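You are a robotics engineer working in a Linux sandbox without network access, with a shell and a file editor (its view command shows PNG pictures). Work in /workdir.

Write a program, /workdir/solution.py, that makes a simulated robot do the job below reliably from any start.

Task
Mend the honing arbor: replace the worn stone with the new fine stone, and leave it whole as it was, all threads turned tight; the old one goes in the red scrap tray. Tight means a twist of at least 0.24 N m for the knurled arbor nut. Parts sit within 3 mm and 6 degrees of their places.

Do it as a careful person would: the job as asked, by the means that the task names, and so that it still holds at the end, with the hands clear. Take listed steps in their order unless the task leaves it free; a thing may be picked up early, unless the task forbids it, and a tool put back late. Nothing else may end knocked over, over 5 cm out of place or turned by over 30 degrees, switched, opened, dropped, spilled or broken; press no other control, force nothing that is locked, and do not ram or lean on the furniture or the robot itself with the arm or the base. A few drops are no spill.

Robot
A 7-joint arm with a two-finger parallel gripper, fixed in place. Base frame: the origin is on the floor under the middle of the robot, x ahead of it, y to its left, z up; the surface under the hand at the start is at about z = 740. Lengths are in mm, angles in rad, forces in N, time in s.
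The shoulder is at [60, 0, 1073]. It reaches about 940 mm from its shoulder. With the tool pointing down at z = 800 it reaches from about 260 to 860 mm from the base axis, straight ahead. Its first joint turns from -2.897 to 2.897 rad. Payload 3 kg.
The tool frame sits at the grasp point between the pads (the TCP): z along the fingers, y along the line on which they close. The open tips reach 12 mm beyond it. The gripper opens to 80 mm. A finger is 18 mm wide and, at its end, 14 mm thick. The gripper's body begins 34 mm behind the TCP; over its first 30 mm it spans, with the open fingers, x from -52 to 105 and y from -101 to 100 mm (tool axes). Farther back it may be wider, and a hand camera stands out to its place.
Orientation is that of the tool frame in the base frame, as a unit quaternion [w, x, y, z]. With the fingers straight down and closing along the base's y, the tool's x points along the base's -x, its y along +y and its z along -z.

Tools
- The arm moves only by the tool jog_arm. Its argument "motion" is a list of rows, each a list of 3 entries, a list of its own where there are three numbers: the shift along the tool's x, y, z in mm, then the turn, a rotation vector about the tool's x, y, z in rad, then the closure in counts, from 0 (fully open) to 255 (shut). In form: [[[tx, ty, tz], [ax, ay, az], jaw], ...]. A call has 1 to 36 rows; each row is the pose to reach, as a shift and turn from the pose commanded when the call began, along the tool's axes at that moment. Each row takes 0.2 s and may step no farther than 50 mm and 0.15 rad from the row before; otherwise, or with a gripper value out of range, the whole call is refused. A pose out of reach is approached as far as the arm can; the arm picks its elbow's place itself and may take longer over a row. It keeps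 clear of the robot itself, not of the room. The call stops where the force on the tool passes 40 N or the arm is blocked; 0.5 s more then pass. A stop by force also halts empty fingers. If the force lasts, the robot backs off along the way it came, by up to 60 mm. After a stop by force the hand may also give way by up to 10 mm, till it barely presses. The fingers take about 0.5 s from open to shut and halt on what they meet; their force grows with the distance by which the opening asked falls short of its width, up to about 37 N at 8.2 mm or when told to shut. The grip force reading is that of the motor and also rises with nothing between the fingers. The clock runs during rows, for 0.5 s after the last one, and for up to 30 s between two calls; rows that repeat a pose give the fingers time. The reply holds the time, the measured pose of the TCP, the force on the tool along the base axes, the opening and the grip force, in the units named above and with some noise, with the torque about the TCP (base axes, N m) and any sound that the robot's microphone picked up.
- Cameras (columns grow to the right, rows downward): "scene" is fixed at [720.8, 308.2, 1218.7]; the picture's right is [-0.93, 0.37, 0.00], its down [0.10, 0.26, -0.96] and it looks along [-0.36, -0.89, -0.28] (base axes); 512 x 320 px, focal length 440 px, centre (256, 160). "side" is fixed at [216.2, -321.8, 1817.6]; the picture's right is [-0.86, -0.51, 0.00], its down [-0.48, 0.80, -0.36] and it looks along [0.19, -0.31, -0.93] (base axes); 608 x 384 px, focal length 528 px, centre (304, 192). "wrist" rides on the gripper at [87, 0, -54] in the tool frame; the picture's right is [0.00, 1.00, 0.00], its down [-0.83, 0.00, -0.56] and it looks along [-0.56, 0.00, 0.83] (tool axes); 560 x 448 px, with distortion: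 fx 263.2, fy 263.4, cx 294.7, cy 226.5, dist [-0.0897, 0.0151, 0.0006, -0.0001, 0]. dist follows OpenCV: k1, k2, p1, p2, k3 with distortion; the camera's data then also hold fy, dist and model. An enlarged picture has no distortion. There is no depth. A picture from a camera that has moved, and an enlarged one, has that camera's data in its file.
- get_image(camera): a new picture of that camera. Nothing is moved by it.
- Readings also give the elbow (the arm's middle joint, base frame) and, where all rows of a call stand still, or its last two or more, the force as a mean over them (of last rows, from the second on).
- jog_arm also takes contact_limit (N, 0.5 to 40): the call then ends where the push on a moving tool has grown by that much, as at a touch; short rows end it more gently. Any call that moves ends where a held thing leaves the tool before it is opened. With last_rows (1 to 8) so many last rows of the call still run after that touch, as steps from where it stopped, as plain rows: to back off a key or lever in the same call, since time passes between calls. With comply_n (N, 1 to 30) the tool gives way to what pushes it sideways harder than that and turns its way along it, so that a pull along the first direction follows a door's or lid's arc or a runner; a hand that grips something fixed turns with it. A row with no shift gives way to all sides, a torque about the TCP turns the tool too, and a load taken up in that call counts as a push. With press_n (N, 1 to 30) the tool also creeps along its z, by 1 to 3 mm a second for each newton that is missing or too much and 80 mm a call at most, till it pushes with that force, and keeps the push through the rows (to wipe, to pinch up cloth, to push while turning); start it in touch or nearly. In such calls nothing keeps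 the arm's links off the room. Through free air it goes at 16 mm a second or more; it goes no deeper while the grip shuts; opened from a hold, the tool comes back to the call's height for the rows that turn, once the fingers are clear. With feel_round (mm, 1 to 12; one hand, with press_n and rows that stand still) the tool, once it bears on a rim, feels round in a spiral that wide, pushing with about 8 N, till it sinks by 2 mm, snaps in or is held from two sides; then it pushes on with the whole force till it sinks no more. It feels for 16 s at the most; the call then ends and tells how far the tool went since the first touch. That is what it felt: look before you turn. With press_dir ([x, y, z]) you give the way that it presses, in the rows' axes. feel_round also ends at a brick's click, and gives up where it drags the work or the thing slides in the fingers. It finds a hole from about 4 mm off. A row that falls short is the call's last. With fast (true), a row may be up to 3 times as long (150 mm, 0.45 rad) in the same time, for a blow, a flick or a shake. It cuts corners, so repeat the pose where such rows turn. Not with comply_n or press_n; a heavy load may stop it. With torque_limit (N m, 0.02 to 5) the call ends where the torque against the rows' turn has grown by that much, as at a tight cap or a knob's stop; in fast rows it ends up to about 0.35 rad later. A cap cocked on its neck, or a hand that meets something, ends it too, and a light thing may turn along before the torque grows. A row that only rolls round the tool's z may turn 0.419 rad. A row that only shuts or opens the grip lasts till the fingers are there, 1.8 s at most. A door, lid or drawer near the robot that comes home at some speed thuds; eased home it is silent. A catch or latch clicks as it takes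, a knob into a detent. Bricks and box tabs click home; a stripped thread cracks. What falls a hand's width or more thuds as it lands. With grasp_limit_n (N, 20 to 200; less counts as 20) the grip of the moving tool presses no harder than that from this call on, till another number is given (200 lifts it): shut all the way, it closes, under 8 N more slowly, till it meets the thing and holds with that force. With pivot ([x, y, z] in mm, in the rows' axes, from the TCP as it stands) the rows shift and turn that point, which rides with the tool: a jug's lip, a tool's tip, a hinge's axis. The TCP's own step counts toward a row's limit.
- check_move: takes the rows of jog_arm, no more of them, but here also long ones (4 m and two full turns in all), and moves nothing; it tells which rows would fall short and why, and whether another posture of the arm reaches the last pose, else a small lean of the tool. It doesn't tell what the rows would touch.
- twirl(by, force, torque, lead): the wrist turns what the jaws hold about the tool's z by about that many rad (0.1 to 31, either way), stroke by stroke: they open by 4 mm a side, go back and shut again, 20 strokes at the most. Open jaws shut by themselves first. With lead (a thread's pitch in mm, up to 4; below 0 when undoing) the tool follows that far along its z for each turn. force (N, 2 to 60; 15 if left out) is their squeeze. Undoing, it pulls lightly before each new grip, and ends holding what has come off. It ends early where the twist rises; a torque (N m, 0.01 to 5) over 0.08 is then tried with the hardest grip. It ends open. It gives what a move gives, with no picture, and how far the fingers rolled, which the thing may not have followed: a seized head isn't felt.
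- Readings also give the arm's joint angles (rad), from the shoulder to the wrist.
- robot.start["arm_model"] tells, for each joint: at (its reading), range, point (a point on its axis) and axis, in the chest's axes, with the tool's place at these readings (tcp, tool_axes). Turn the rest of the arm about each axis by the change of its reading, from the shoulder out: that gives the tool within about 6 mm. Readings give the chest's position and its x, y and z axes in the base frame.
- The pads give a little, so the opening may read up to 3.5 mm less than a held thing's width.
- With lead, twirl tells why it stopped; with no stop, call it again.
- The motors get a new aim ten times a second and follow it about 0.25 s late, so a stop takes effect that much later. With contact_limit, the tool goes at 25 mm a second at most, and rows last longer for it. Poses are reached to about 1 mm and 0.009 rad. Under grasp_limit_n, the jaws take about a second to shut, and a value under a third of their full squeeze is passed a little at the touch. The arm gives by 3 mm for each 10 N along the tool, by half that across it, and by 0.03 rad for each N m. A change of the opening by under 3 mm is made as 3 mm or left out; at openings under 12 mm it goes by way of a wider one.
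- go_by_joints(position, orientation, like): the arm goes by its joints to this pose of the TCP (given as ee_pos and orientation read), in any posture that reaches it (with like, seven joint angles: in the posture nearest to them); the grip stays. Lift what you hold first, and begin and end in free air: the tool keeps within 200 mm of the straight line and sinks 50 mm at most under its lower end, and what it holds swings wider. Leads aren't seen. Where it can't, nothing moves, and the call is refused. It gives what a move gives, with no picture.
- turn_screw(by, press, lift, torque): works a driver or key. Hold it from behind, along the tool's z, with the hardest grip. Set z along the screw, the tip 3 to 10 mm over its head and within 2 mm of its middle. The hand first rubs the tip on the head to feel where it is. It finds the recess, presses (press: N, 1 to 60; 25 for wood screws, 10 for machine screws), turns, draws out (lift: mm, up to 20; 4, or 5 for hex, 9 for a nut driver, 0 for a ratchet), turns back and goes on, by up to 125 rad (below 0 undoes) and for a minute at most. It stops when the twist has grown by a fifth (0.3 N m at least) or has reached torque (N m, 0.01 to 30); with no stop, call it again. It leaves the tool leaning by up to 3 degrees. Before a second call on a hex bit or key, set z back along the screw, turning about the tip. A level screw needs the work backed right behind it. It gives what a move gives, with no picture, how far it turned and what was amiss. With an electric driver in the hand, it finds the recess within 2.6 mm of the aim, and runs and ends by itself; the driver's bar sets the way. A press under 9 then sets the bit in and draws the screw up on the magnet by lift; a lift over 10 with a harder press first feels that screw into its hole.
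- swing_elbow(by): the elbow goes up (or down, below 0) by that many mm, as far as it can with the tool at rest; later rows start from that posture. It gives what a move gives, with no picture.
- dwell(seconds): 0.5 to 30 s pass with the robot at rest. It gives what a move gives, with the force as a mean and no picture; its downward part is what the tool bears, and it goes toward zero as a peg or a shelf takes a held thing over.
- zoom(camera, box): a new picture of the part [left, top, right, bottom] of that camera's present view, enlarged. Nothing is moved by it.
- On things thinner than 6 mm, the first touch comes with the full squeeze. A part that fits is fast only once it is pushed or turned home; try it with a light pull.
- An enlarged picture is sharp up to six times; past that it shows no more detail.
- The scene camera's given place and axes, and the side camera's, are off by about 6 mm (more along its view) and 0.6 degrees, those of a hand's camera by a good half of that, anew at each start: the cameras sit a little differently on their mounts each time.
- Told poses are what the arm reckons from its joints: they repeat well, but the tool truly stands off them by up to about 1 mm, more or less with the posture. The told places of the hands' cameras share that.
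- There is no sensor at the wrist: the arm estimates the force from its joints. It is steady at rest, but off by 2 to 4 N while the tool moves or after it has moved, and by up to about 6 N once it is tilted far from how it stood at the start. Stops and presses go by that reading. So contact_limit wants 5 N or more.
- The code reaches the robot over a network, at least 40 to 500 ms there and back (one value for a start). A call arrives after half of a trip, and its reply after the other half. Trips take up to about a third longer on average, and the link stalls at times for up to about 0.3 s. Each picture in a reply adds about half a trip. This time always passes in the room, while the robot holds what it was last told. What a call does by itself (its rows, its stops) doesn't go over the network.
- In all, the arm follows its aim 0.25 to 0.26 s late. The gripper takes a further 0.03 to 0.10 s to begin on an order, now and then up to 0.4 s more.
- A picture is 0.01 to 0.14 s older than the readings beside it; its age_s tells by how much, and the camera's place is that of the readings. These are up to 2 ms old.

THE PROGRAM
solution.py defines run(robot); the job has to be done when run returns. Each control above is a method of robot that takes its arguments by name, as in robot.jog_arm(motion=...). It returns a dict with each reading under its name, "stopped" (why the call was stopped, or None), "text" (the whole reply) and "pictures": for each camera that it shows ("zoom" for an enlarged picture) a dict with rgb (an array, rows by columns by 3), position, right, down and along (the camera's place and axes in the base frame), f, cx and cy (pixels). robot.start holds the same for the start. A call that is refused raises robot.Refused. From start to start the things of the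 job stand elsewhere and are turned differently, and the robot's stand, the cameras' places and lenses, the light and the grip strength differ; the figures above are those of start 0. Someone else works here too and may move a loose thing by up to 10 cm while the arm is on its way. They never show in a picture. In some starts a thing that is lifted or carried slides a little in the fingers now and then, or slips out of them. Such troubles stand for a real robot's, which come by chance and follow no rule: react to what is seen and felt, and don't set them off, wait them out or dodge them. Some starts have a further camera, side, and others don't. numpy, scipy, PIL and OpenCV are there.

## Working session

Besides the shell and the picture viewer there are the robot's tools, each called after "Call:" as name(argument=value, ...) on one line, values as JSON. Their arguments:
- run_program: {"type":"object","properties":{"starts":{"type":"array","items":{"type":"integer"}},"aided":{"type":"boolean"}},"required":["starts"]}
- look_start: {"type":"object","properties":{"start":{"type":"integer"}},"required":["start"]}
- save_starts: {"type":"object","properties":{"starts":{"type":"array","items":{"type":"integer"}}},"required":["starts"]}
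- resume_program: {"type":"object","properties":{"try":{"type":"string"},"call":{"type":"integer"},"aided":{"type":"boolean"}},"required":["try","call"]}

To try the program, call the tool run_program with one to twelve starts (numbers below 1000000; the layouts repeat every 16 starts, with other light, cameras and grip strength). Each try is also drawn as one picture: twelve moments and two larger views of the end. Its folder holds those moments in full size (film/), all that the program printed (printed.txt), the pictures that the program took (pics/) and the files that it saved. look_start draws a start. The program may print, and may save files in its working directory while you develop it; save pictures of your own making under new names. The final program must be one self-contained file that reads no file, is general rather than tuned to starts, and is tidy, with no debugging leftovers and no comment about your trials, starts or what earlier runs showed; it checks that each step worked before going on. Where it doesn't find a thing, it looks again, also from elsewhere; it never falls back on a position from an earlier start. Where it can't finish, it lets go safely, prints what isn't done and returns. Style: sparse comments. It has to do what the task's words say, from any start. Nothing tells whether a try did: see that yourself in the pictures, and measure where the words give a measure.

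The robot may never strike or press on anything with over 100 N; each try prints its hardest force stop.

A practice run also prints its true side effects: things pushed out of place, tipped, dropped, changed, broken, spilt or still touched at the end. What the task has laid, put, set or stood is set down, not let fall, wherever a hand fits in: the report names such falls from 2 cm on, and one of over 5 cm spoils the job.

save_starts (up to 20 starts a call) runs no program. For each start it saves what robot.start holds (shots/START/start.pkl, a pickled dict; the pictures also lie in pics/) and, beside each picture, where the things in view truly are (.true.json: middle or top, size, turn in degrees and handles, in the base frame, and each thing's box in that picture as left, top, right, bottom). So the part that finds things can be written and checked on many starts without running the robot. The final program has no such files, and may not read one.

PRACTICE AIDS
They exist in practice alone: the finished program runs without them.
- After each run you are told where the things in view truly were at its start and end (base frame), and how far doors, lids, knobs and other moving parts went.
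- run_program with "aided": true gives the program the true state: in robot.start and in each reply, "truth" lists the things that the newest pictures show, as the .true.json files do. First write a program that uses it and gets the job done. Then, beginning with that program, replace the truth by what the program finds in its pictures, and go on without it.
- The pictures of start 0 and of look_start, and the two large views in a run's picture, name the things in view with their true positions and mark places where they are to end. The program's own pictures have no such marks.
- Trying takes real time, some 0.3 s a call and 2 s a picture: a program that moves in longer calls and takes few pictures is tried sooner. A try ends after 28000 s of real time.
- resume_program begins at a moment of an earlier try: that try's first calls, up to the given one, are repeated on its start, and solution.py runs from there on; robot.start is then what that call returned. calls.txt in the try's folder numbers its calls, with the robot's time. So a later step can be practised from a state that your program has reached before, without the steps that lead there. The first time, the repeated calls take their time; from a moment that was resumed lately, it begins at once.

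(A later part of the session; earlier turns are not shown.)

Call:
run_program(starts=[0,2,9,10,14,15], aided=true)

```text
start 0: the program crashed; ended at 0 s after 0 calls; force stops 0; side effects: none; picture: runs/013_start0/film.png
truly, at the start (base frame, mm): wheel flange middle [353.0, -636.0, 805.0], turned -135.0 degrees; coarse stone middle [353.0, -636.0, 820.0], turned -135.0 degrees; brass spacer ring middle [353.0, -636.0, 837.0], turned -135.0 degrees; fine stone middle [459.0, -704.0, 750.0], turned 122.0 degrees; wheel flange middle [353.0, -636.0, 869.0], turned -135.0 degrees; clamping sleeve middle [353.0, -636.0, 883.0], turned -135.0 degrees; knurled arbor nut middle [353.0, -636.0, 900.0], turned -135.0 degrees; worn stone middle [353.0, -636.0, 854.0], turned -135.0 degrees; red scrap tray inside top [551.0, -545.0, 744.0], turned -135.0 degrees
truly, at the end (base frame, mm): wheel flange middle [353.0, -636.0, 805.0], turned -135.0 degrees; coarse stone middle [353.0, -636.0, 820.0], turned -135.0 degrees; brass spacer ring middle [353.0, -636.0, 837.0], turned -135.0 degrees; fine stone middle [459.0, -704.0, 750.0], turned 122.0 degrees; wheel flange middle [353.0, -636.0, 869.0], turned -135.0 degrees; clamping sleeve middle [353.0, -636.0, 883.0], turned -135.0 degrees; knurled arbor nut middle [353.0, -636.0, 900.0], turned -135.0 degrees; worn stone middle [353.0, -636.0, 854.0], turned -135.0 degrees; red scrap tray inside top [551.0, -545.0, 744.0], turned -135.0 degrees
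Traceback (most recent call last):
  File "solution.py", line 1405, in run
    _run(Proxy())
    ~~~~^^^^^^^^^
  File "solution.py", line 1363, in run
    job.insist(*step)
    ~~~~~~~~~~^^^^^^^
  File "solution.py", line 1346, in insist
    return step(*arguments)
  File "solution.py", line 923, in measure_arbor
    foot, overview = self.seek_arbor()
                     ~~~~~~~~~~~~~~~^^
  File "solution.py", line 908, in seek_arbor
    foot = spot_arbor([arm.view_of(picture) if name == "wrist" else View(picture)
  File "solution.py", line 379, in spot_arbor
    foot, _ = best(feet)
              ~~~~^^^^^^
  File "solution.py", line 371, in best
    scores = np.array([arbor_likeness(view, feet) for view in views])
                       ~~~~~~~~~~~~~~^^^^^^^^^^^^
  File "solution.py", line 364, in arbor_likeness
    bench = share("wood", 108, 0, [-120, -90, -60, -30, 0, 30, 60, 90, 120])
  File "solution.py", line 360, in share
    return view.share(name, feet[:, None] + radius * (np.cos(a) * front + np.sin(a) * left) + z * UP)
           ~~~~~~~~~~^^^^^^^^^^^^^^^^^^^^^^^^^^^^^^^^^^^^^^^^^^^^^^^^^^^^^^^^^^^^^^^^^^^^^^^^^^^^^^^^
  File "solution.py", line 213, in share
    hits = self.sample(self.mask(colour), self.project(points)) & seen
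                       ~~~~~~~~~^^^^^^^^
  File "solution.py", line 205, in mask
    return self.masks[name]
           ~~~~~~~~~~^^^^^^
KeyError: 'wood'

start 2: the program crashed; ended at 0 s after 0 calls; force stops 0; side effects: none; picture: runs/013_start2/film.png
truly, at the start (base frame, mm): wheel flange middle [495.0, 566.0, 805.0], turned -45.0 degrees; coarse stone middle [495.0, 566.0, 820.0], turned -45.0 degrees; brass spacer ring middle [495.0, 566.0, 837.0], turned -45.0 degrees; fine stone middle [594.0, 648.0, 750.0], turned 111.0 degrees; wheel flange middle [495.0, 566.0, 869.0], turned -45.0 degrees; clamping sleeve middle [495.0, 566.0, 883.0], turned -45.0 degrees; knurled arbor nut middle [495.0, 566.0, 900.0], turned -45.0 degrees; worn stone middle [495.0, 566.0, 854.0], turned -45.0 degrees; red scrap tray inside top [403.0, 764.0, 744.0], turned -45.0 degrees
truly, at the end (base frame, mm): wheel flange middle [495.0, 566.0, 805.0], turned -45.0 degrees; coarse stone middle [495.0, 566.0, 820.0], turned -45.0 degrees; brass spacer ring middle [495.0, 566.0, 837.0], turned -45.0 degrees; fine stone middle [594.0, 648.0, 750.0], turned 111.0 degrees; wheel flange middle [495.0, 566.0, 869.0], turned -45.0 degrees; clamping sleeve middle [495.0, 566.0, 883.0], turned -45.0 degrees; knurled arbor nut middle [495.0, 566.0, 900.0], turned -45.0 degrees; worn stone middle [495.0, 566.0, 854.0], turned -45.0 degrees; red scrap tray inside top [403.0, 764.0, 744.0], turned -45.0 degrees
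Traceback (most recent call last):
  File "solution.py", line 1405, in run
    _run(Proxy())
    ~~~~^^^^^^^^^
  File "solution.py", line 1363, in run
    job.insist(*step)
    ~~~~~~~~~~^^^^^^^
  File "solution.py", line 1346, in insist
    return step(*arguments)
  File "solution.py", line 923, in measure_arbor
    foot, overview = self.seek_arbor()
                     ~~~~~~~~~~~~~~~^^
  File "solution.py", line 908, in seek_arbor
    foot = spot_arbor([arm.view_of(picture) if name == "wrist" else View(picture)
  File "solution.py", line 379, in spot_arbor
    foot, _ = best(feet)
              ~~~~^^^^^^
  File "solution.py", line 371, in best
    scores = np.array([arbor_likeness(view, feet) for view in views])
                       ~~~~~~~~~~~~~~^^^^^^^^^^^^
  File "solution.py", line 364, in arbor_likeness
    bench = share("wood", 108, 0, [-120, -90, -60, -30, 0, 30, 60, 90, 120])
  File "solution.py", line 360, in share
    return view.share(name, feet[:, None] + radius * (np.cos(a) * front + np.sin(a) * left) + z * UP)
           ~~~~~~~~~~^^^^^^^^^^^^^^^^^^^^^^^^^^^^^^^^^^^^^^^^^^^^^^^^^^^^^^^^^^^^^^^^^^^^^^^^^^^^^^^^
  File "solution.py", line 213, in share
    hits = self.sample(self.mask(colour), self.project(points)) & seen
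                       ~~~~~~~~~^^^^^^^^
  File "solution.py", line 205, in mask
    return self.masks[name]
           ~~~~~~~~~~^^^^^^
KeyError: 'wood'

start 9: the program crashed; ended at 0 s after 0 calls; force stops 0; side effects: none; picture: runs/013_start9/film.png
truly, at the start (base frame, mm): wheel flange middle [636.0, 424.0, 805.0], turned -45.0 degrees; coarse stone middle [636.0, 424.0, 820.0], turned -45.0 degrees; brass spacer ring middle [636.0, 424.0, 837.0], turned -45.0 degrees; fine stone middle [726.0, 475.0, 750.0], turned 40.0 degrees; wheel flange middle [636.0, 424.0, 869.0], turned -45.0 degrees; clamping sleeve middle [636.0, 424.0, 883.0], turned -45.0 degrees; knurled arbor nut middle [636.0, 424.0, 900.0], turned -45.0 degrees; worn stone middle [636.0, 424.0, 854.0], turned -45.0 degrees; red scrap tray inside top [544.0, 622.0, 744.0], turned -45.0 degrees
truly, at the end (base frame, mm): wheel flange middle [636.0, 424.0, 805.0], turned -45.0 degrees; coarse stone middle [636.0, 424.0, 820.0], turned -45.0 degrees; brass spacer ring middle [636.0, 424.0, 837.0], turned -45.0 degrees; fine stone middle [726.0, 475.0, 750.0], turned 40.0 degrees; wheel flange middle [636.0, 424.0, 869.0], turned -45.0 degrees; clamping sleeve middle [636.0, 424.0, 883.0], turned -45.0 degrees; knurled arbor nut middle [636.0, 424.0, 900.0], turned -45.0 degrees; worn stone middle [636.0, 424.0, 854.0], turned -45.0 degrees; red scrap tray inside top [544.0, 622.0, 744.0], turned -45.0 degrees
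Traceback (most recent call last):
  File "solution.py", line 1405, in run
    _run(Proxy())
    ~~~~^^^^^^^^^
  File "solution.py", line 1363, in run
    job.insist(*step)
    ~~~~~~~~~~^^^^^^^
  File "solution.py", line 1346, in insist
    return step(*arguments)
  File "solution.py", line 923, in measure_arbor
    foot, overview = self.seek_arbor()
                     ~~~~~~~~~~~~~~~^^
  File "solution.py", line 908, in seek_arbor
    foot = spot_arbor([arm.view_of(picture) if name == "wrist" else View(picture)
  File "solution.py", line 379, in spot_arbor
    foot, _ = best(feet)
              ~~~~^^^^^^
  File "solution.py", line 371, in best
    scores = np.array([arbor_likeness(view, feet) for view in views])
                       ~~~~~~~~~~~~~~^^^^^^^^^^^^
  File "solution.py", line 364, in arbor_likeness
    bench = share("wood", 108, 0, [-120, -90, -60, -30, 0, 30, 60, 90, 120])
  File "solution.py", line 360, in share
    return view.share(name, feet[:, None] + radius * (np.cos(a) * front + np.sin(a) * left) + z * UP)
           ~~~~~~~~~~^^^^^^^^^^^^^^^^^^^^^^^^^^^^^^^^^^^^^^^^^^^^^^^^^^^^^^^^^^^^^^^^^^^^^^^^^^^^^^^^
  File "solution.py", line 213, in share
    hits = self.sample(self.mask(colour), self.project(points)) & seen
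                       ~~~~~~~~~^^^^^^^^
  File "solution.py", line 205, in mask
    return self.masks[name]
           ~~~~~~~~~~^^^^^^
KeyError: 'wood'

start 10: the program crashed; ended at 0 s after 0 calls; force stops 0; side effects: none; picture: runs/013_start10/film.png
truly, at the start (base frame, mm): wheel flange middle [353.0, -636.0, 805.0], turned -135.0 degrees; coarse stone middle [353.0, -636.0, 820.0], turned -135.0 degrees; brass spacer ring middle [353.0, -636.0, 837.0], turned -135.0 degrees; fine stone middle [222.0, -853.0, 750.0], turned -137.0 degrees; wheel flange middle [353.0, -636.0, 869.0], turned -135.0 degrees; clamping sleeve middle [353.0, -636.0, 883.0], turned -135.0 degrees; knurled arbor nut middle [353.0, -636.0, 900.0], turned -135.0 degrees; worn stone middle [353.0, -636.0, 854.0], turned -135.0 degrees; red scrap tray inside top [551.0, -545.0, 744.0], turned -135.0 degrees
truly, at the end (base frame, mm): wheel flange middle [353.0, -636.0, 805.0], turned -135.0 degrees; coarse stone middle [353.0, -636.0, 820.0], turned -135.0 degrees; brass spacer ring middle [353.0, -636.0, 837.0], turned -135.0 degrees; fine stone middle [222.0, -853.0, 750.0], turned -137.0 degrees; wheel flange middle [353.0, -636.0, 869.0], turned -135.0 degrees; clamping sleeve middle [353.0, -636.0, 883.0], turned -135.0 degrees; knurled arbor nut middle [353.0, -636.0, 900.0], turned -135.0 degrees; worn stone middle [353.0, -636.0, 854.0], turned -135.0 degrees; red scrap tray inside top [551.0, -545.0, 744.0], turned -135.0 degrees
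Traceback (most recent call last):
  File "solution.py", line 1405, in run
    _run(Proxy())
    ~~~~^^^^^^^^^
  File "solution.py", line 1363, in run
    job.insist(*step)
    ~~~~~~~~~~^^^^^^^
  File "solution.py", line 1346, in insist
    return step(*arguments)
  File "solution.py", line 923, in measure_arbor
    foot, overview = self.seek_arbor()
                     ~~~~~~~~~~~~~~~^^
  File "solution.py", line 908, in seek_arbor
    foot = spot_arbor([arm.view_of(picture) if name == "wrist" else View(picture)
  File "solution.py", line 379, in spot_arbor
    foot, _ = best(feet)
              ~~~~^^^^^^
  File "solution.py", line 371, in best
    scores = np.array([arbor_likeness(view, feet) for view in views])
                       ~~~~~~~~~~~~~~^^^^^^^^^^^^
  File "solution.py", line 364, in arbor_likeness
    bench = share("wood", 108, 0, [-120, -90, -60, -30, 0, 30, 60, 90, 120])
  File "solution.py", line 360, in share
    return view.share(name, feet[:, None] + radius * (np.cos(a) * front + np.sin(a) * left) + z * UP)
           ~~~~~~~~~~^^^^^^^^^^^^^^^^^^^^^^^^^^^^^^^^^^^^^^^^^^^^^^^^^^^^^^^^^^^^^^^^^^^^^^^^^^^^^^^^
  File "solution.py", line 213, in share
    hits = self.sample(self.mask(colour), self.project(points)) & seen
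                       ~~~~~~~~~^^^^^^^^
  File "solution.py", line 205, in mask
    return self.masks[name]
           ~~~~~~~~~~^^^^^^
KeyError: 'wood'

start 14: the program crashed; ended at 0 s after 0 calls; force stops 0; side effects: none; picture: runs/013_start14/film.png
truly, at the start (base frame, mm): wheel flange middle [636.0, 424.0, 805.0], turned -45.0 degrees; coarse stone middle [636.0, 424.0, 820.0], turned -45.0 degrees; brass spacer ring middle [636.0, 424.0, 837.0], turned -45.0 degrees; fine stone middle [823.0, 451.0, 750.0], turned 117.0 degrees; wheel flange middle [636.0, 424.0, 869.0], turned -45.0 degrees; clamping sleeve middle [636.0, 424.0, 883.0], turned -45.0 degrees; knurled arbor nut middle [636.0, 424.0, 900.0], turned -45.0 degrees; worn stone middle [636.0, 424.0, 854.0], turned -45.0 degrees; red scrap tray inside top [544.0, 622.0, 744.0], turned -45.0 degrees
truly, at the end (base frame, mm): wheel flange middle [636.0, 424.0, 805.0], turned -45.0 degrees; coarse stone middle [636.0, 424.0, 820.0], turned -45.0 degrees; brass spacer ring middle [636.0, 424.0, 837.0], turned -45.0 degrees; fine stone middle [823.0, 451.0, 750.0], turned 117.0 degrees; wheel flange middle [636.0, 424.0, 869.0], turned -45.0 degrees; clamping sleeve middle [636.0, 424.0, 883.0], turned -45.0 degrees; knurled arbor nut middle [636.0, 424.0, 900.0], turned -45.0 degrees; worn stone middle [636.0, 424.0, 854.0], turned -45.0 degrees; red scrap tray inside top [544.0, 622.0, 744.0], turned -45.0 degrees
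Traceback (most recent call last):
  File "solution.py", line 1405, in run
    _run(Proxy())
    ~~~~^^^^^^^^^
  File "solution.py", line 1363, in run
    job.insist(*step)
    ~~~~~~~~~~^^^^^^^
  File "solution.py", line 1346, in insist
    return step(*arguments)
  File "solution.py", line 923, in measure_arbor
    foot, overview = self.seek_arbor()
                     ~~~~~~~~~~~~~~~^^
  File "solution.py", line 908, in seek_arbor
    foot = spot_arbor([arm.view_of(picture) if name == "wrist" else View(picture)
  File "solution.py", line 379, in spot_arbor
    foot, _ = best(feet)
              ~~~~^^^^^^
  File "solution.py", line 371, in best
    scores = np.array([arbor_likeness(view, feet) for view in views])
                       ~~~~~~~~~~~~~~^^^^^^^^^^^^
  File "solution.py", line 364, in arbor_likeness
    bench = share("wood", 108, 0, [-120, -90, -60, -30, 0, 30, 60, 90, 120])
  File "solution.py", line 360, in share
    return view.share(name, feet[:, None] + radius * (np.cos(a) * front + np.sin(a) * left) + z * UP)
           ~~~~~~~~~~^^^^^^^^^^^^^^^^^^^^^^^^^^^^^^^^^^^^^^^^^^^^^^^^^^^^^^^^^^^^^^^^^^^^^^^^^^^^^^^^
  File "solution.py", line 213, in share
    hits = self.sample(self.mask(colour), self.project(points)) & seen
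                       ~~~~~~~~~^^^^^^^^
  File "solution.py", line 205, in mask
    return self.masks[name]
           ~~~~~~~~~~^^^^^^
KeyError: 'wood'

start 15: the program crashed; ended at 0 s after 0 calls; force stops 0; side effects: none; picture: runs/013_start15/film.png
truly, at the start (base frame, mm): wheel flange middle [750.0, -100.0, 805.0], turned -90.0 degrees; coarse stone middle [750.0, -100.0, 820.0], turned -90.0 degrees; brass spacer ring middle [750.0, -100.0, 837.0], turned -90.0 degrees; fine stone middle [846.0, -152.0, 750.0], turned -60.0 degrees; wheel flange middle [750.0, -100.0, 869.0], turned -90.0 degrees; clamping sleeve middle [750.0, -100.0, 883.0], turned -90.0 degrees; knurled arbor nut middle [750.0, -100.0, 900.0], turned -90.0 degrees; worn stone middle [750.0, -100.0, 854.0], turned -90.0 degrees; red scrap tray inside top [825.0, 105.0, 744.0], turned -90.0 degrees
truly, at the end (base frame, mm): wheel flange middle [750.0, -100.0, 805.0], turned -90.0 degrees; coarse stone middle [750.0, -100.0, 820.0], turned -90.0 degrees; brass spacer ring middle [750.0, -100.0, 837.0], turned -90.0 degrees; fine stone middle [846.0, -152.0, 750.0], turned -60.0 degrees; wheel flange middle [750.0, -100.0, 869.0], turned -90.0 degrees; clamping sleeve middle [750.0, -100.0, 883.0], turned -90.0 degrees; knurled arbor nut middle [750.0, -100.0, 900.0], turned -90.0 degrees; worn stone middle [750.0, -100.0, 854.0], turned -90.0 degrees; red scrap tray inside top [825.0, 105.0, 744.0], turned -90.0 degrees
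Traceback (most recent call last):
  File "solution.py", line 1405, in run
    _run(Proxy())
    ~~~~^^^^^^^^^
  File "solution.py", line 1363, in run
    job.insist(*step)
    ~~~~~~~~~~^^^^^^^
  File "solution.py", line 1346, in insist
    return step(*arguments)
  File "solution.py", line 923, in measure_arbor
    foot, overview = self.seek_arbor()
                     ~~~~~~~~~~~~~~~^^
  File "solution.py", line 908, in seek_arbor
    foot = spot_arbor([arm.view_of(picture) if name == "wrist" else View(picture)
  File "solution.py", line 379, in spot_arbor
    foot, _ = best(feet)
              ~~~~^^^^^^
  File "solution.py", line 371, in best
    scores = np.array([arbor_likeness(view, feet) for view in views])
                       ~~~~~~~~~~~~~~^^^^^^^^^^^^
  File "solution.py", line 364, in arbor_likeness
    bench = share("wood", 108, 0, [-120, -90, -60, -30, 0, 30, 60, 90, 120])
  File "solution.py", line 360, in share
    return view.share(name, feet[:, None] + radius * (np.cos(a) * front + np.sin(a) * left) + z * UP)
           ~~~~~~~~~~^^^^^^^^^^^^^^^^^^^^^^^^^^^^^^^^^^^^^^^^^^^^^^^^^^^^^^^^^^^^^^^^^^^^^^^^^^^^^^^^
  File "solution.py", line 213, in share
    hits = self.sample(self.mask(colour), self.project(points)) & seen
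                       ~~~~~~~~~^^^^^^^^
  File "solution.py", line 205, in mask
    return self.masks[name]
           ~~~~~~~~~~^^^^^^
KeyError: 'wood'
```

```bash
cd /workdir && ls && wc -l src/*.py devlog.py dev.py && cat src/a_head.py src/b_view.py
```

```text
__pycache__
build.sh
dev.py
devlog.py
lib0.py
mont.py
pics
runs
shots
solution.py
src
start0
summ.py
t1.py
t10.py
t11.py
t12.py
t2.py
t3.py
t4.py
t5.py
t6.py
t7.py
t8.py
t9.py
tile.py
v
  122 src/a_head.py
  227 src/b_view.py
  137 src/c_find.py
  201 src/d_arm.py
  108 src/e_plan.py
  572 src/f_job.py
   43 devlog.py
   52 dev.py
 1462 total
"""Mend the honing arbor: swap the worn stone for the fine one and scrap the worn one.

Lengths are in mm, in the base frame.
"""
from dataclasses import dataclass

import cv2
import numpy as np
from scipy import ndimage
from scipy.spatial.transform import Rotation

UP = np.array([0.0, 0.0, 1.0])
LEVEL = np.zeros(3)
NOMINAL_BENCH = 740.0


class Mishap(Exception):
    """A step went wrong and can be tried again."""


class Trouble(Exception):
    """The job cannot go on."""


@dataclass(frozen=True)
class Part:
    name: str
    radius: float
    height: float
    chamfer: float
    marks: tuple  # radii of the circles seen on its top face
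    seat: float  # height of its underside over the bench when on the arbor


NUT = Part("nut", 17.8, 16.6, 0.9, (6.25,), 152.0)
SLEEVE = Part("sleeve", 14.0, 18.0, 0.6, (9.15,), 134.0)
FLANGE = Part("flange", 21.0, 10.0, 1.0, (9.15,), 124.0)
WORN = Part("worn stone", 28.0, 20.0, 0.9, (9.0, 19.0), 104.0)
FINE = Part("fine stone", 28.0, 20.0, 0.9, (9.0, 19.0), 104.0)
SPACER = Part("spacer", 19.0, 14.0, 0.8, (), 90.0)
COARSE = Part("coarse stone", 28.0, 20.0, 1.0, (), 70.0)

SHAFT_TOP = 166.5
PITCH = 1.75
PLATE_TOP = 13.0
TRAY_RIM, TRAY_FLOOR = 30.0, 4.0
CARD_HALVES, CARD_SLOPE = np.array([210.0, 148.0]), 1.08


@dataclass
class Rectangle:
    centre: np.ndarray
    sides: np.ndarray  # two unit vectors
    halves: np.ndarray

    def holds(self, point, margin=0.0):
        return bool((np.abs(self.sides @ (point - self.centre)) < self.halves - margin).all())

    def ticks(self, gap, margin):
        return [np.linspace(-half, half, int(2 * half / gap) + 2) for half in self.halves - margin]

    def face(self, gap, margin=0.0):
        return self.centre + grid(*self.ticks(gap, margin)) @ self.sides

    def border(self, gap, margin=0.0):
        us, vs = self.ticks(gap, margin)
        return self.centre + np.vstack([grid(us, vs[[0, -1]]), grid(us[[0, -1]], vs[1:-1])]) @ self.sides


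@dataclass
class Lie:
    """Where a part is: its middle, and the way its top is tipped times the angle."""
    centre: np.ndarray
    tip: np.ndarray

    @property
    def axes(self):
        return turn(np.cross(UP, self.tip))


def turn(rotvec):
    return Rotation.from_rotvec(rotvec).as_matrix()


def rotvec(matrix):
    return Rotation.from_matrix(matrix).as_rotvec()


def norm(v):
    return np.sqrt(np.einsum("...i,...i", v, v))


def wrap(angle):
    return (angle + np.pi) % (2 * np.pi) - np.pi


def heading(angle):
    return np.stack([np.cos(angle), np.sin(angle), np.zeros_like(angle, float)], -1)


def at_height(point, z):
    return np.array([point[0], point[1], z], float)


def circle(radius, z, n):
    return heading(np.arange(n) * 2 * np.pi / n) * radius + UP * z


def grid(*axes):
    return np.stack(np.meshgrid(*axes, indexing="ij"), -1).reshape(-1, len(axes)).astype(float)


def span(reach, step):
    n = int(round(reach / step))
    return np.arange(-n, n + 1) * step


def depth(part, tilt):
    """How far a tilted part reaches below its middle."""
    return part.radius * np.abs(np.sin(tilt)) + part.height / 2 * np.abs(np.cos(tilt))


# ---------------------------------------------------------------- pictures

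class View:
    """A picture with its camera; mount is a correction of the camera's place and axes."""

    def __init__(self, picture, mount=np.zeros(6), hand=None, wood_tone=None):
        self.rgb = np.asarray(picture["rgb"], np.float32)
        self.size = np.array(self.rgb.shape[1::-1])
        self.told_eye = np.array(picture["position"], float)
        self.told_axes = np.column_stack([picture[k] for k in ("right", "down", "along")])
        self.focal = np.array([picture["f"], picture.get("fy", picture["f"])])
        self.centre = np.array([picture["cx"], picture["cy"]]) - 0.5
        self.dist = picture.get("dist")
        self.hand = hand
        self.wood_tone = wood_tone
        self.gradients = {}
        self.masks = None
        self.remount(mount)

    def remount(self, mount):
        self.eye = self.told_eye + self.told_axes @ mount[:3]
        self.axes = self.told_axes @ turn(mount[3:])

    def project(self, points):
        local = (points - self.eye) @ self.axes
        xy = local[..., :2] / np.maximum(local[..., 2:], 1.0)
        r2 = (xy ** 2).sum(-1)
        if self.dist is not None:
            k1, k2, p1, p2, k3 = self.dist
            x, y = xy[..., 0], xy[..., 1]
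            gain = 1 + r2 * (k1 + r2 * (k2 + r2 * k3))
            xy = np.stack([x * gain + 2 * p1 * x * y + p2 * (r2 + 2 * x * x),
                           y * gain + 2 * p2 * x * y + p1 * (r2 + 2 * y * y)], -1)
        behind = (local[..., 2] < 1) | (r2 > 4)
        return np.where(behind[..., None], -1e4, xy * self.focal + self.centre)

    def shows(self, points):
        """Which points fall in the picture and are not behind the robot's own hand."""
        uv = self.project(points)
        shown = ((uv > 2) & (uv < self.size - 3)).all(-1)
        if self.hand is None:
            return shown
        tcp, axes, opening = self.hand
        eye = (self.eye - tcp) @ axes
        ray = (points - self.eye) @ axes + 1e-9
        for low, high in hand_boxes(opening)[:7]:
            a, b = (low - 1.5 - eye) / ray, (high + 1.5 - eye) / ray
            enter, leave = np.minimum(a, b).max(-1), np.maximum(a, b).min(-1)
            shown &= (enter > leave) | (enter > 1) | (leave < 0)
        return shown

    def sample(self, image, uv):
        cols = np.clip(np.rint(uv[..., 0]), 0, self.size[0] - 1).astype(int)
        rows = np.clip(np.rint(uv[..., 1]), 0, self.size[1] - 1).astype(int)
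        return image[rows, cols]

    def scale(self, point):
        """Pixels per mm at the point."""
        return self.focal[0] / ((point - self.eye) @ self.axes[:, 2])

    def tone(self):
        """The colour of the bench's wood, against which other colours are judged."""
        if self.wood_tone is None:
            r, g, b = np.moveaxis(self.rgb, -1, 0)
            wood = (r > 1.22 * b) & (g > 1.1 * b) & (r > g) & (r < 1.55 * g) & (r > 45)
            self.wood_tone = np.median(self.rgb[wood | ~wood.any()], 0) + 4
        return self.wood_tone

    def mask(self, name):
        if self.masks is None:
            smooth = cv2.GaussianBlur(self.rgb, (0, 0), 0.8) + 4
            r, g, b = np.moveaxis(smooth, -1, 0)
            self.masks = masks = {
                "blue": (b > 1.25 * r) & (b > 1.08 * g),
                "green": (g > 1.08 * r) & (g > 1.02 * b),
                "red": (r > 1.75 * g) & (r > 1.75 * b),
            }
            r, g, b = np.moveaxis(smooth / self.tone(), -1, 0)
            masks["bare"] = (np.abs(r / g - 1) < 0.1) & (np.abs(b / g - 0.95) < 0.19) & (g > 0.45)
            masks["pale"] = (b > 1.13 * g) & (b < 1.6 * g) & (r < g) & (g > 0.7)
            masks["pink"] = (b > 1.18 * g) & (r > 1.04 * g) & (r < 1.4 * g) & (g > 0.45)
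            masks["thing"] = ~(masks["bare"] | masks["blue"] | masks["red"])
        return self.masks[name]

    def has(self, colour, points):
        return self.sample(self.mask(colour), self.project(points)) & self.shows(points)

    def share(self, colour, points):
        """The share of the visible points (last axis) that have the named colour."""
        seen = self.shows(points)
        hits = self.sample(self.mask(colour), self.project(points)) & seen
        return hits.sum(-1) / (seen.sum(-1) + 1)

    def contrast(self, uv, normals, blur, exact=False):
        """The colour change per pixel across the given directions."""
        if blur not in self.gradients:
            image = cv2.GaussianBlur(16 * np.sqrt(self.rgb + 8), (0, 0), blur)
            self.gradients[blur] = [cv2.Sobel(image, cv2.CV_32F, *d) / 8 for d in ((1, 0), (0, 1))]
        if exact:
            where = uv.astype(np.float32)
            gx, gy = (cv2.remap(g, where, None, cv2.INTER_CUBIC) for g in self.gradients[blur])
        else:
            gx, gy = (self.sample(g, uv) for g in self.gradients[blur])
        return norm(gx * normals[..., :1] + gy * normals[..., 1:])


def hand_boxes(opening):
    """Corners of boxes round the fingers, the palm and what stands out from it, in the tool frame."""
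    h = opening / 2
    boxes = []
    for x, y0, y1, z0, z1 in ((9, 0, 14.5, -7, 12), (10, 7, 21, -17, -7), (10.5, 11, 27, -34, -17)):
        boxes += [((-x, h + y0, z0), (x, h + y1, z1)), ((-x, -h - y1, z0), (x, -h - y0, z1))]
    boxes += [((-18, -104, -126), (18, 101, -34)), ((-52, -17, -80), (-30, 17, -37)),
              ((-32, -100, -130), (32, 100, -62)), ((30, -12, -85), (72, 12, -58)), ((72, -13, -73), (106, 13, -37))]
    return np.array(boxes, float)


class Shape:
    """The edges of round parts stacked on one axis."""

    def __init__(self, stack, shaft=False):
        self.rings, self.walls, self.solids = [], [], []
        for part, z in stack:
            r, c, top = part.radius, part.chamfer, z + part.height
            self.rings += [(r - c, top, 1.0), (r, top - c, 0.4), (r, z + c, 0.5)]
            self.rings += [(mark, top, 1.0) for mark in part.marks]
            self.walls.append((r, z + c, top - c))
            self.solids += [(r, z + c, top - c), (r - c, z - 0.3, top)]
        if shaft:
            self.rings += [(5.0, SHAFT_TOP, 2.0), (8.0, SHAFT_TOP - 22, 1.0)]
            self.walls += [(8.0, 70.0, SHAFT_TOP - 22), (5.9, SHAFT_TOP - 18, SHAFT_TOP - 1.5)]
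            self.solids += self.walls[-2:]

    def hides(self, eye, points):
        ray = eye - points
        flat = (ray[..., :2] ** 2).sum(-1) + 1e-9
        nearest = -(points[..., :2] * ray[..., :2]).sum(-1) / flat
        hidden = np.zeros(nearest.shape, bool)
        for r, z0, z1 in self.solids:
            a, b = ((z - points[..., 2]) / (ray[..., 2] + 1e-9) for z in (z0 + 0.1, z1 - 0.1))
            first, last = np.maximum(np.minimum(a, b), 0), np.minimum(np.maximum(a, b), 1)
            t = np.minimum(np.maximum(nearest, first), last)
            hidden |= (first < last) & (norm((points + t[..., None] * ray)[..., :2]) < r - 0.15)
        return hidden

    def edges(self, view, place, axes=np.eye(3), gap=1.5):
        """Visible edge points in the shape's frame, their normals in the picture and weights."""
        eye = (view.eye - place) @ axes
        rows = []
        for r, z, weight in self.rings:
            points = circle(r, z, max(12, int(2 * np.pi * r / gap)))
            rows.append((points, np.cross(UP, points) / r, np.full(len(points), weight)))
        for r, z0, z1 in self.walls:
            if norm(eye[:2]) > 1.2 * r:
                zs = np.arange(z0 + 1, z1, gap)
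                for side in (-1, 1):
                    angle = np.arctan2(eye[1], eye[0]) + side * np.arccos(r / norm(eye[:2]))
                    rows.append((heading(angle) * r + np.outer(zs, UP), np.tile(UP, (len(zs), 1)),
                                 np.full(len(zs), 0.5)))
        points, tangents, weights = (np.concatenate(column) for column in zip(*rows))
        world = place + points @ axes.T
        keep = ~self.hides(eye, points) & view.shows(world)
        along = view.project(world + 0.1 * tangents @ axes.T) - view.project(world)
        normals = along[:, ::-1] * [1, -1] / (norm(along)[:, None] + 1e-12)
        return points[keep], normals[keep], weights[keep]


def loose_shape(part):
    return Shape([(part, -part.height / 2)])


def arbor_shape(parts):
    return Shape([(part, part.seat) for part in (COARSE, SPACER, *parts)], shaft=True)


def strength(contrast, half):
    return contrast ** 2 / (contrast ** 2 + half ** 2)


def sweep(view, shape, place, shifts, axes=np.eye(3), blur=2.0):
    """The shifted place at which the shape's edges match the picture best, and its score."""
    points, normals, weights = shape.edges(view, place, axes, gap=3.0)
    if len(points) < 12:
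        return place, 0.0
    uv = view.project(place + shifts[:, None] + points @ axes.T)
    across = view.contrast(uv, normals, blur)
    along = view.contrast(uv, normals[:, ::-1] * [1, -1], blur)
    scores = np.log1p(blur * np.maximum(across - along, 0) / 2) @ weights / weights.sum()
    return place + shifts[scores.argmax()], scores.max()


def fit_edges(views, shape, pose_of, spread, widths=(4, 4, 3, 3, 2, 2, 1.4, 1, 1)):
    """Fits parameters x, with the given prior spread, so that the shape at pose_of(x, i)
    lies on the edges of view i. Gives x and, for each view, the share of edges found."""
    spread = np.asarray(spread, float)
    x = np.zeros(len(spread))
    offsets = span(8, 0.5)
    for width in widths:
        lhs, rhs, found = np.diag(spread ** -2), -x / spread ** 2, []
        for i, view in enumerate(views):
            points, normals, weights = shape.edges(view, *pose_of(x, i))
            if len(points) < 12:
                found.append(0.0)
                continue

            def pixels(values):
                place, axes = pose_of(values, i)
                return view.project(place + points @ axes.T)

            moved = [pixels(x + step) for step in np.diag(spread * 1e-3)]
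            uv = pixels(x)
            slope = np.stack([((m - uv) * normals).sum(1) for m in moved], 1) / (spread * 1e-3)
            c = view.contrast(uv[:, None] + offsets[:, None] * normals[:, None],
                              normals[:, None], 1.0, exact=True)
            before, here, after = c[:, :-2], c[:, 1:-1], c[:, 2:]
            peak = (here > before) & (here >= after)
            where = offsets[1:-1] + peak * 0.25 * (after - before) / np.maximum(2 * here - before - after, 1e-6)
            votes = peak * strength(here, 3.5) * np.exp(-0.5 * (where / width) ** 2)
            miss = where[np.arange(len(votes)), votes.argmax(1)]
            trust = weights * votes.max(1)
            lhs += 0.3 * slope.T @ (slope * trust[:, None])
            rhs += 0.3 * slope.T @ (miss * trust)
            found.append(trust.sum() / weights.sum())
        x = x + np.linalg.solve(lhs, rhs)
    return x, np.array(found)
```

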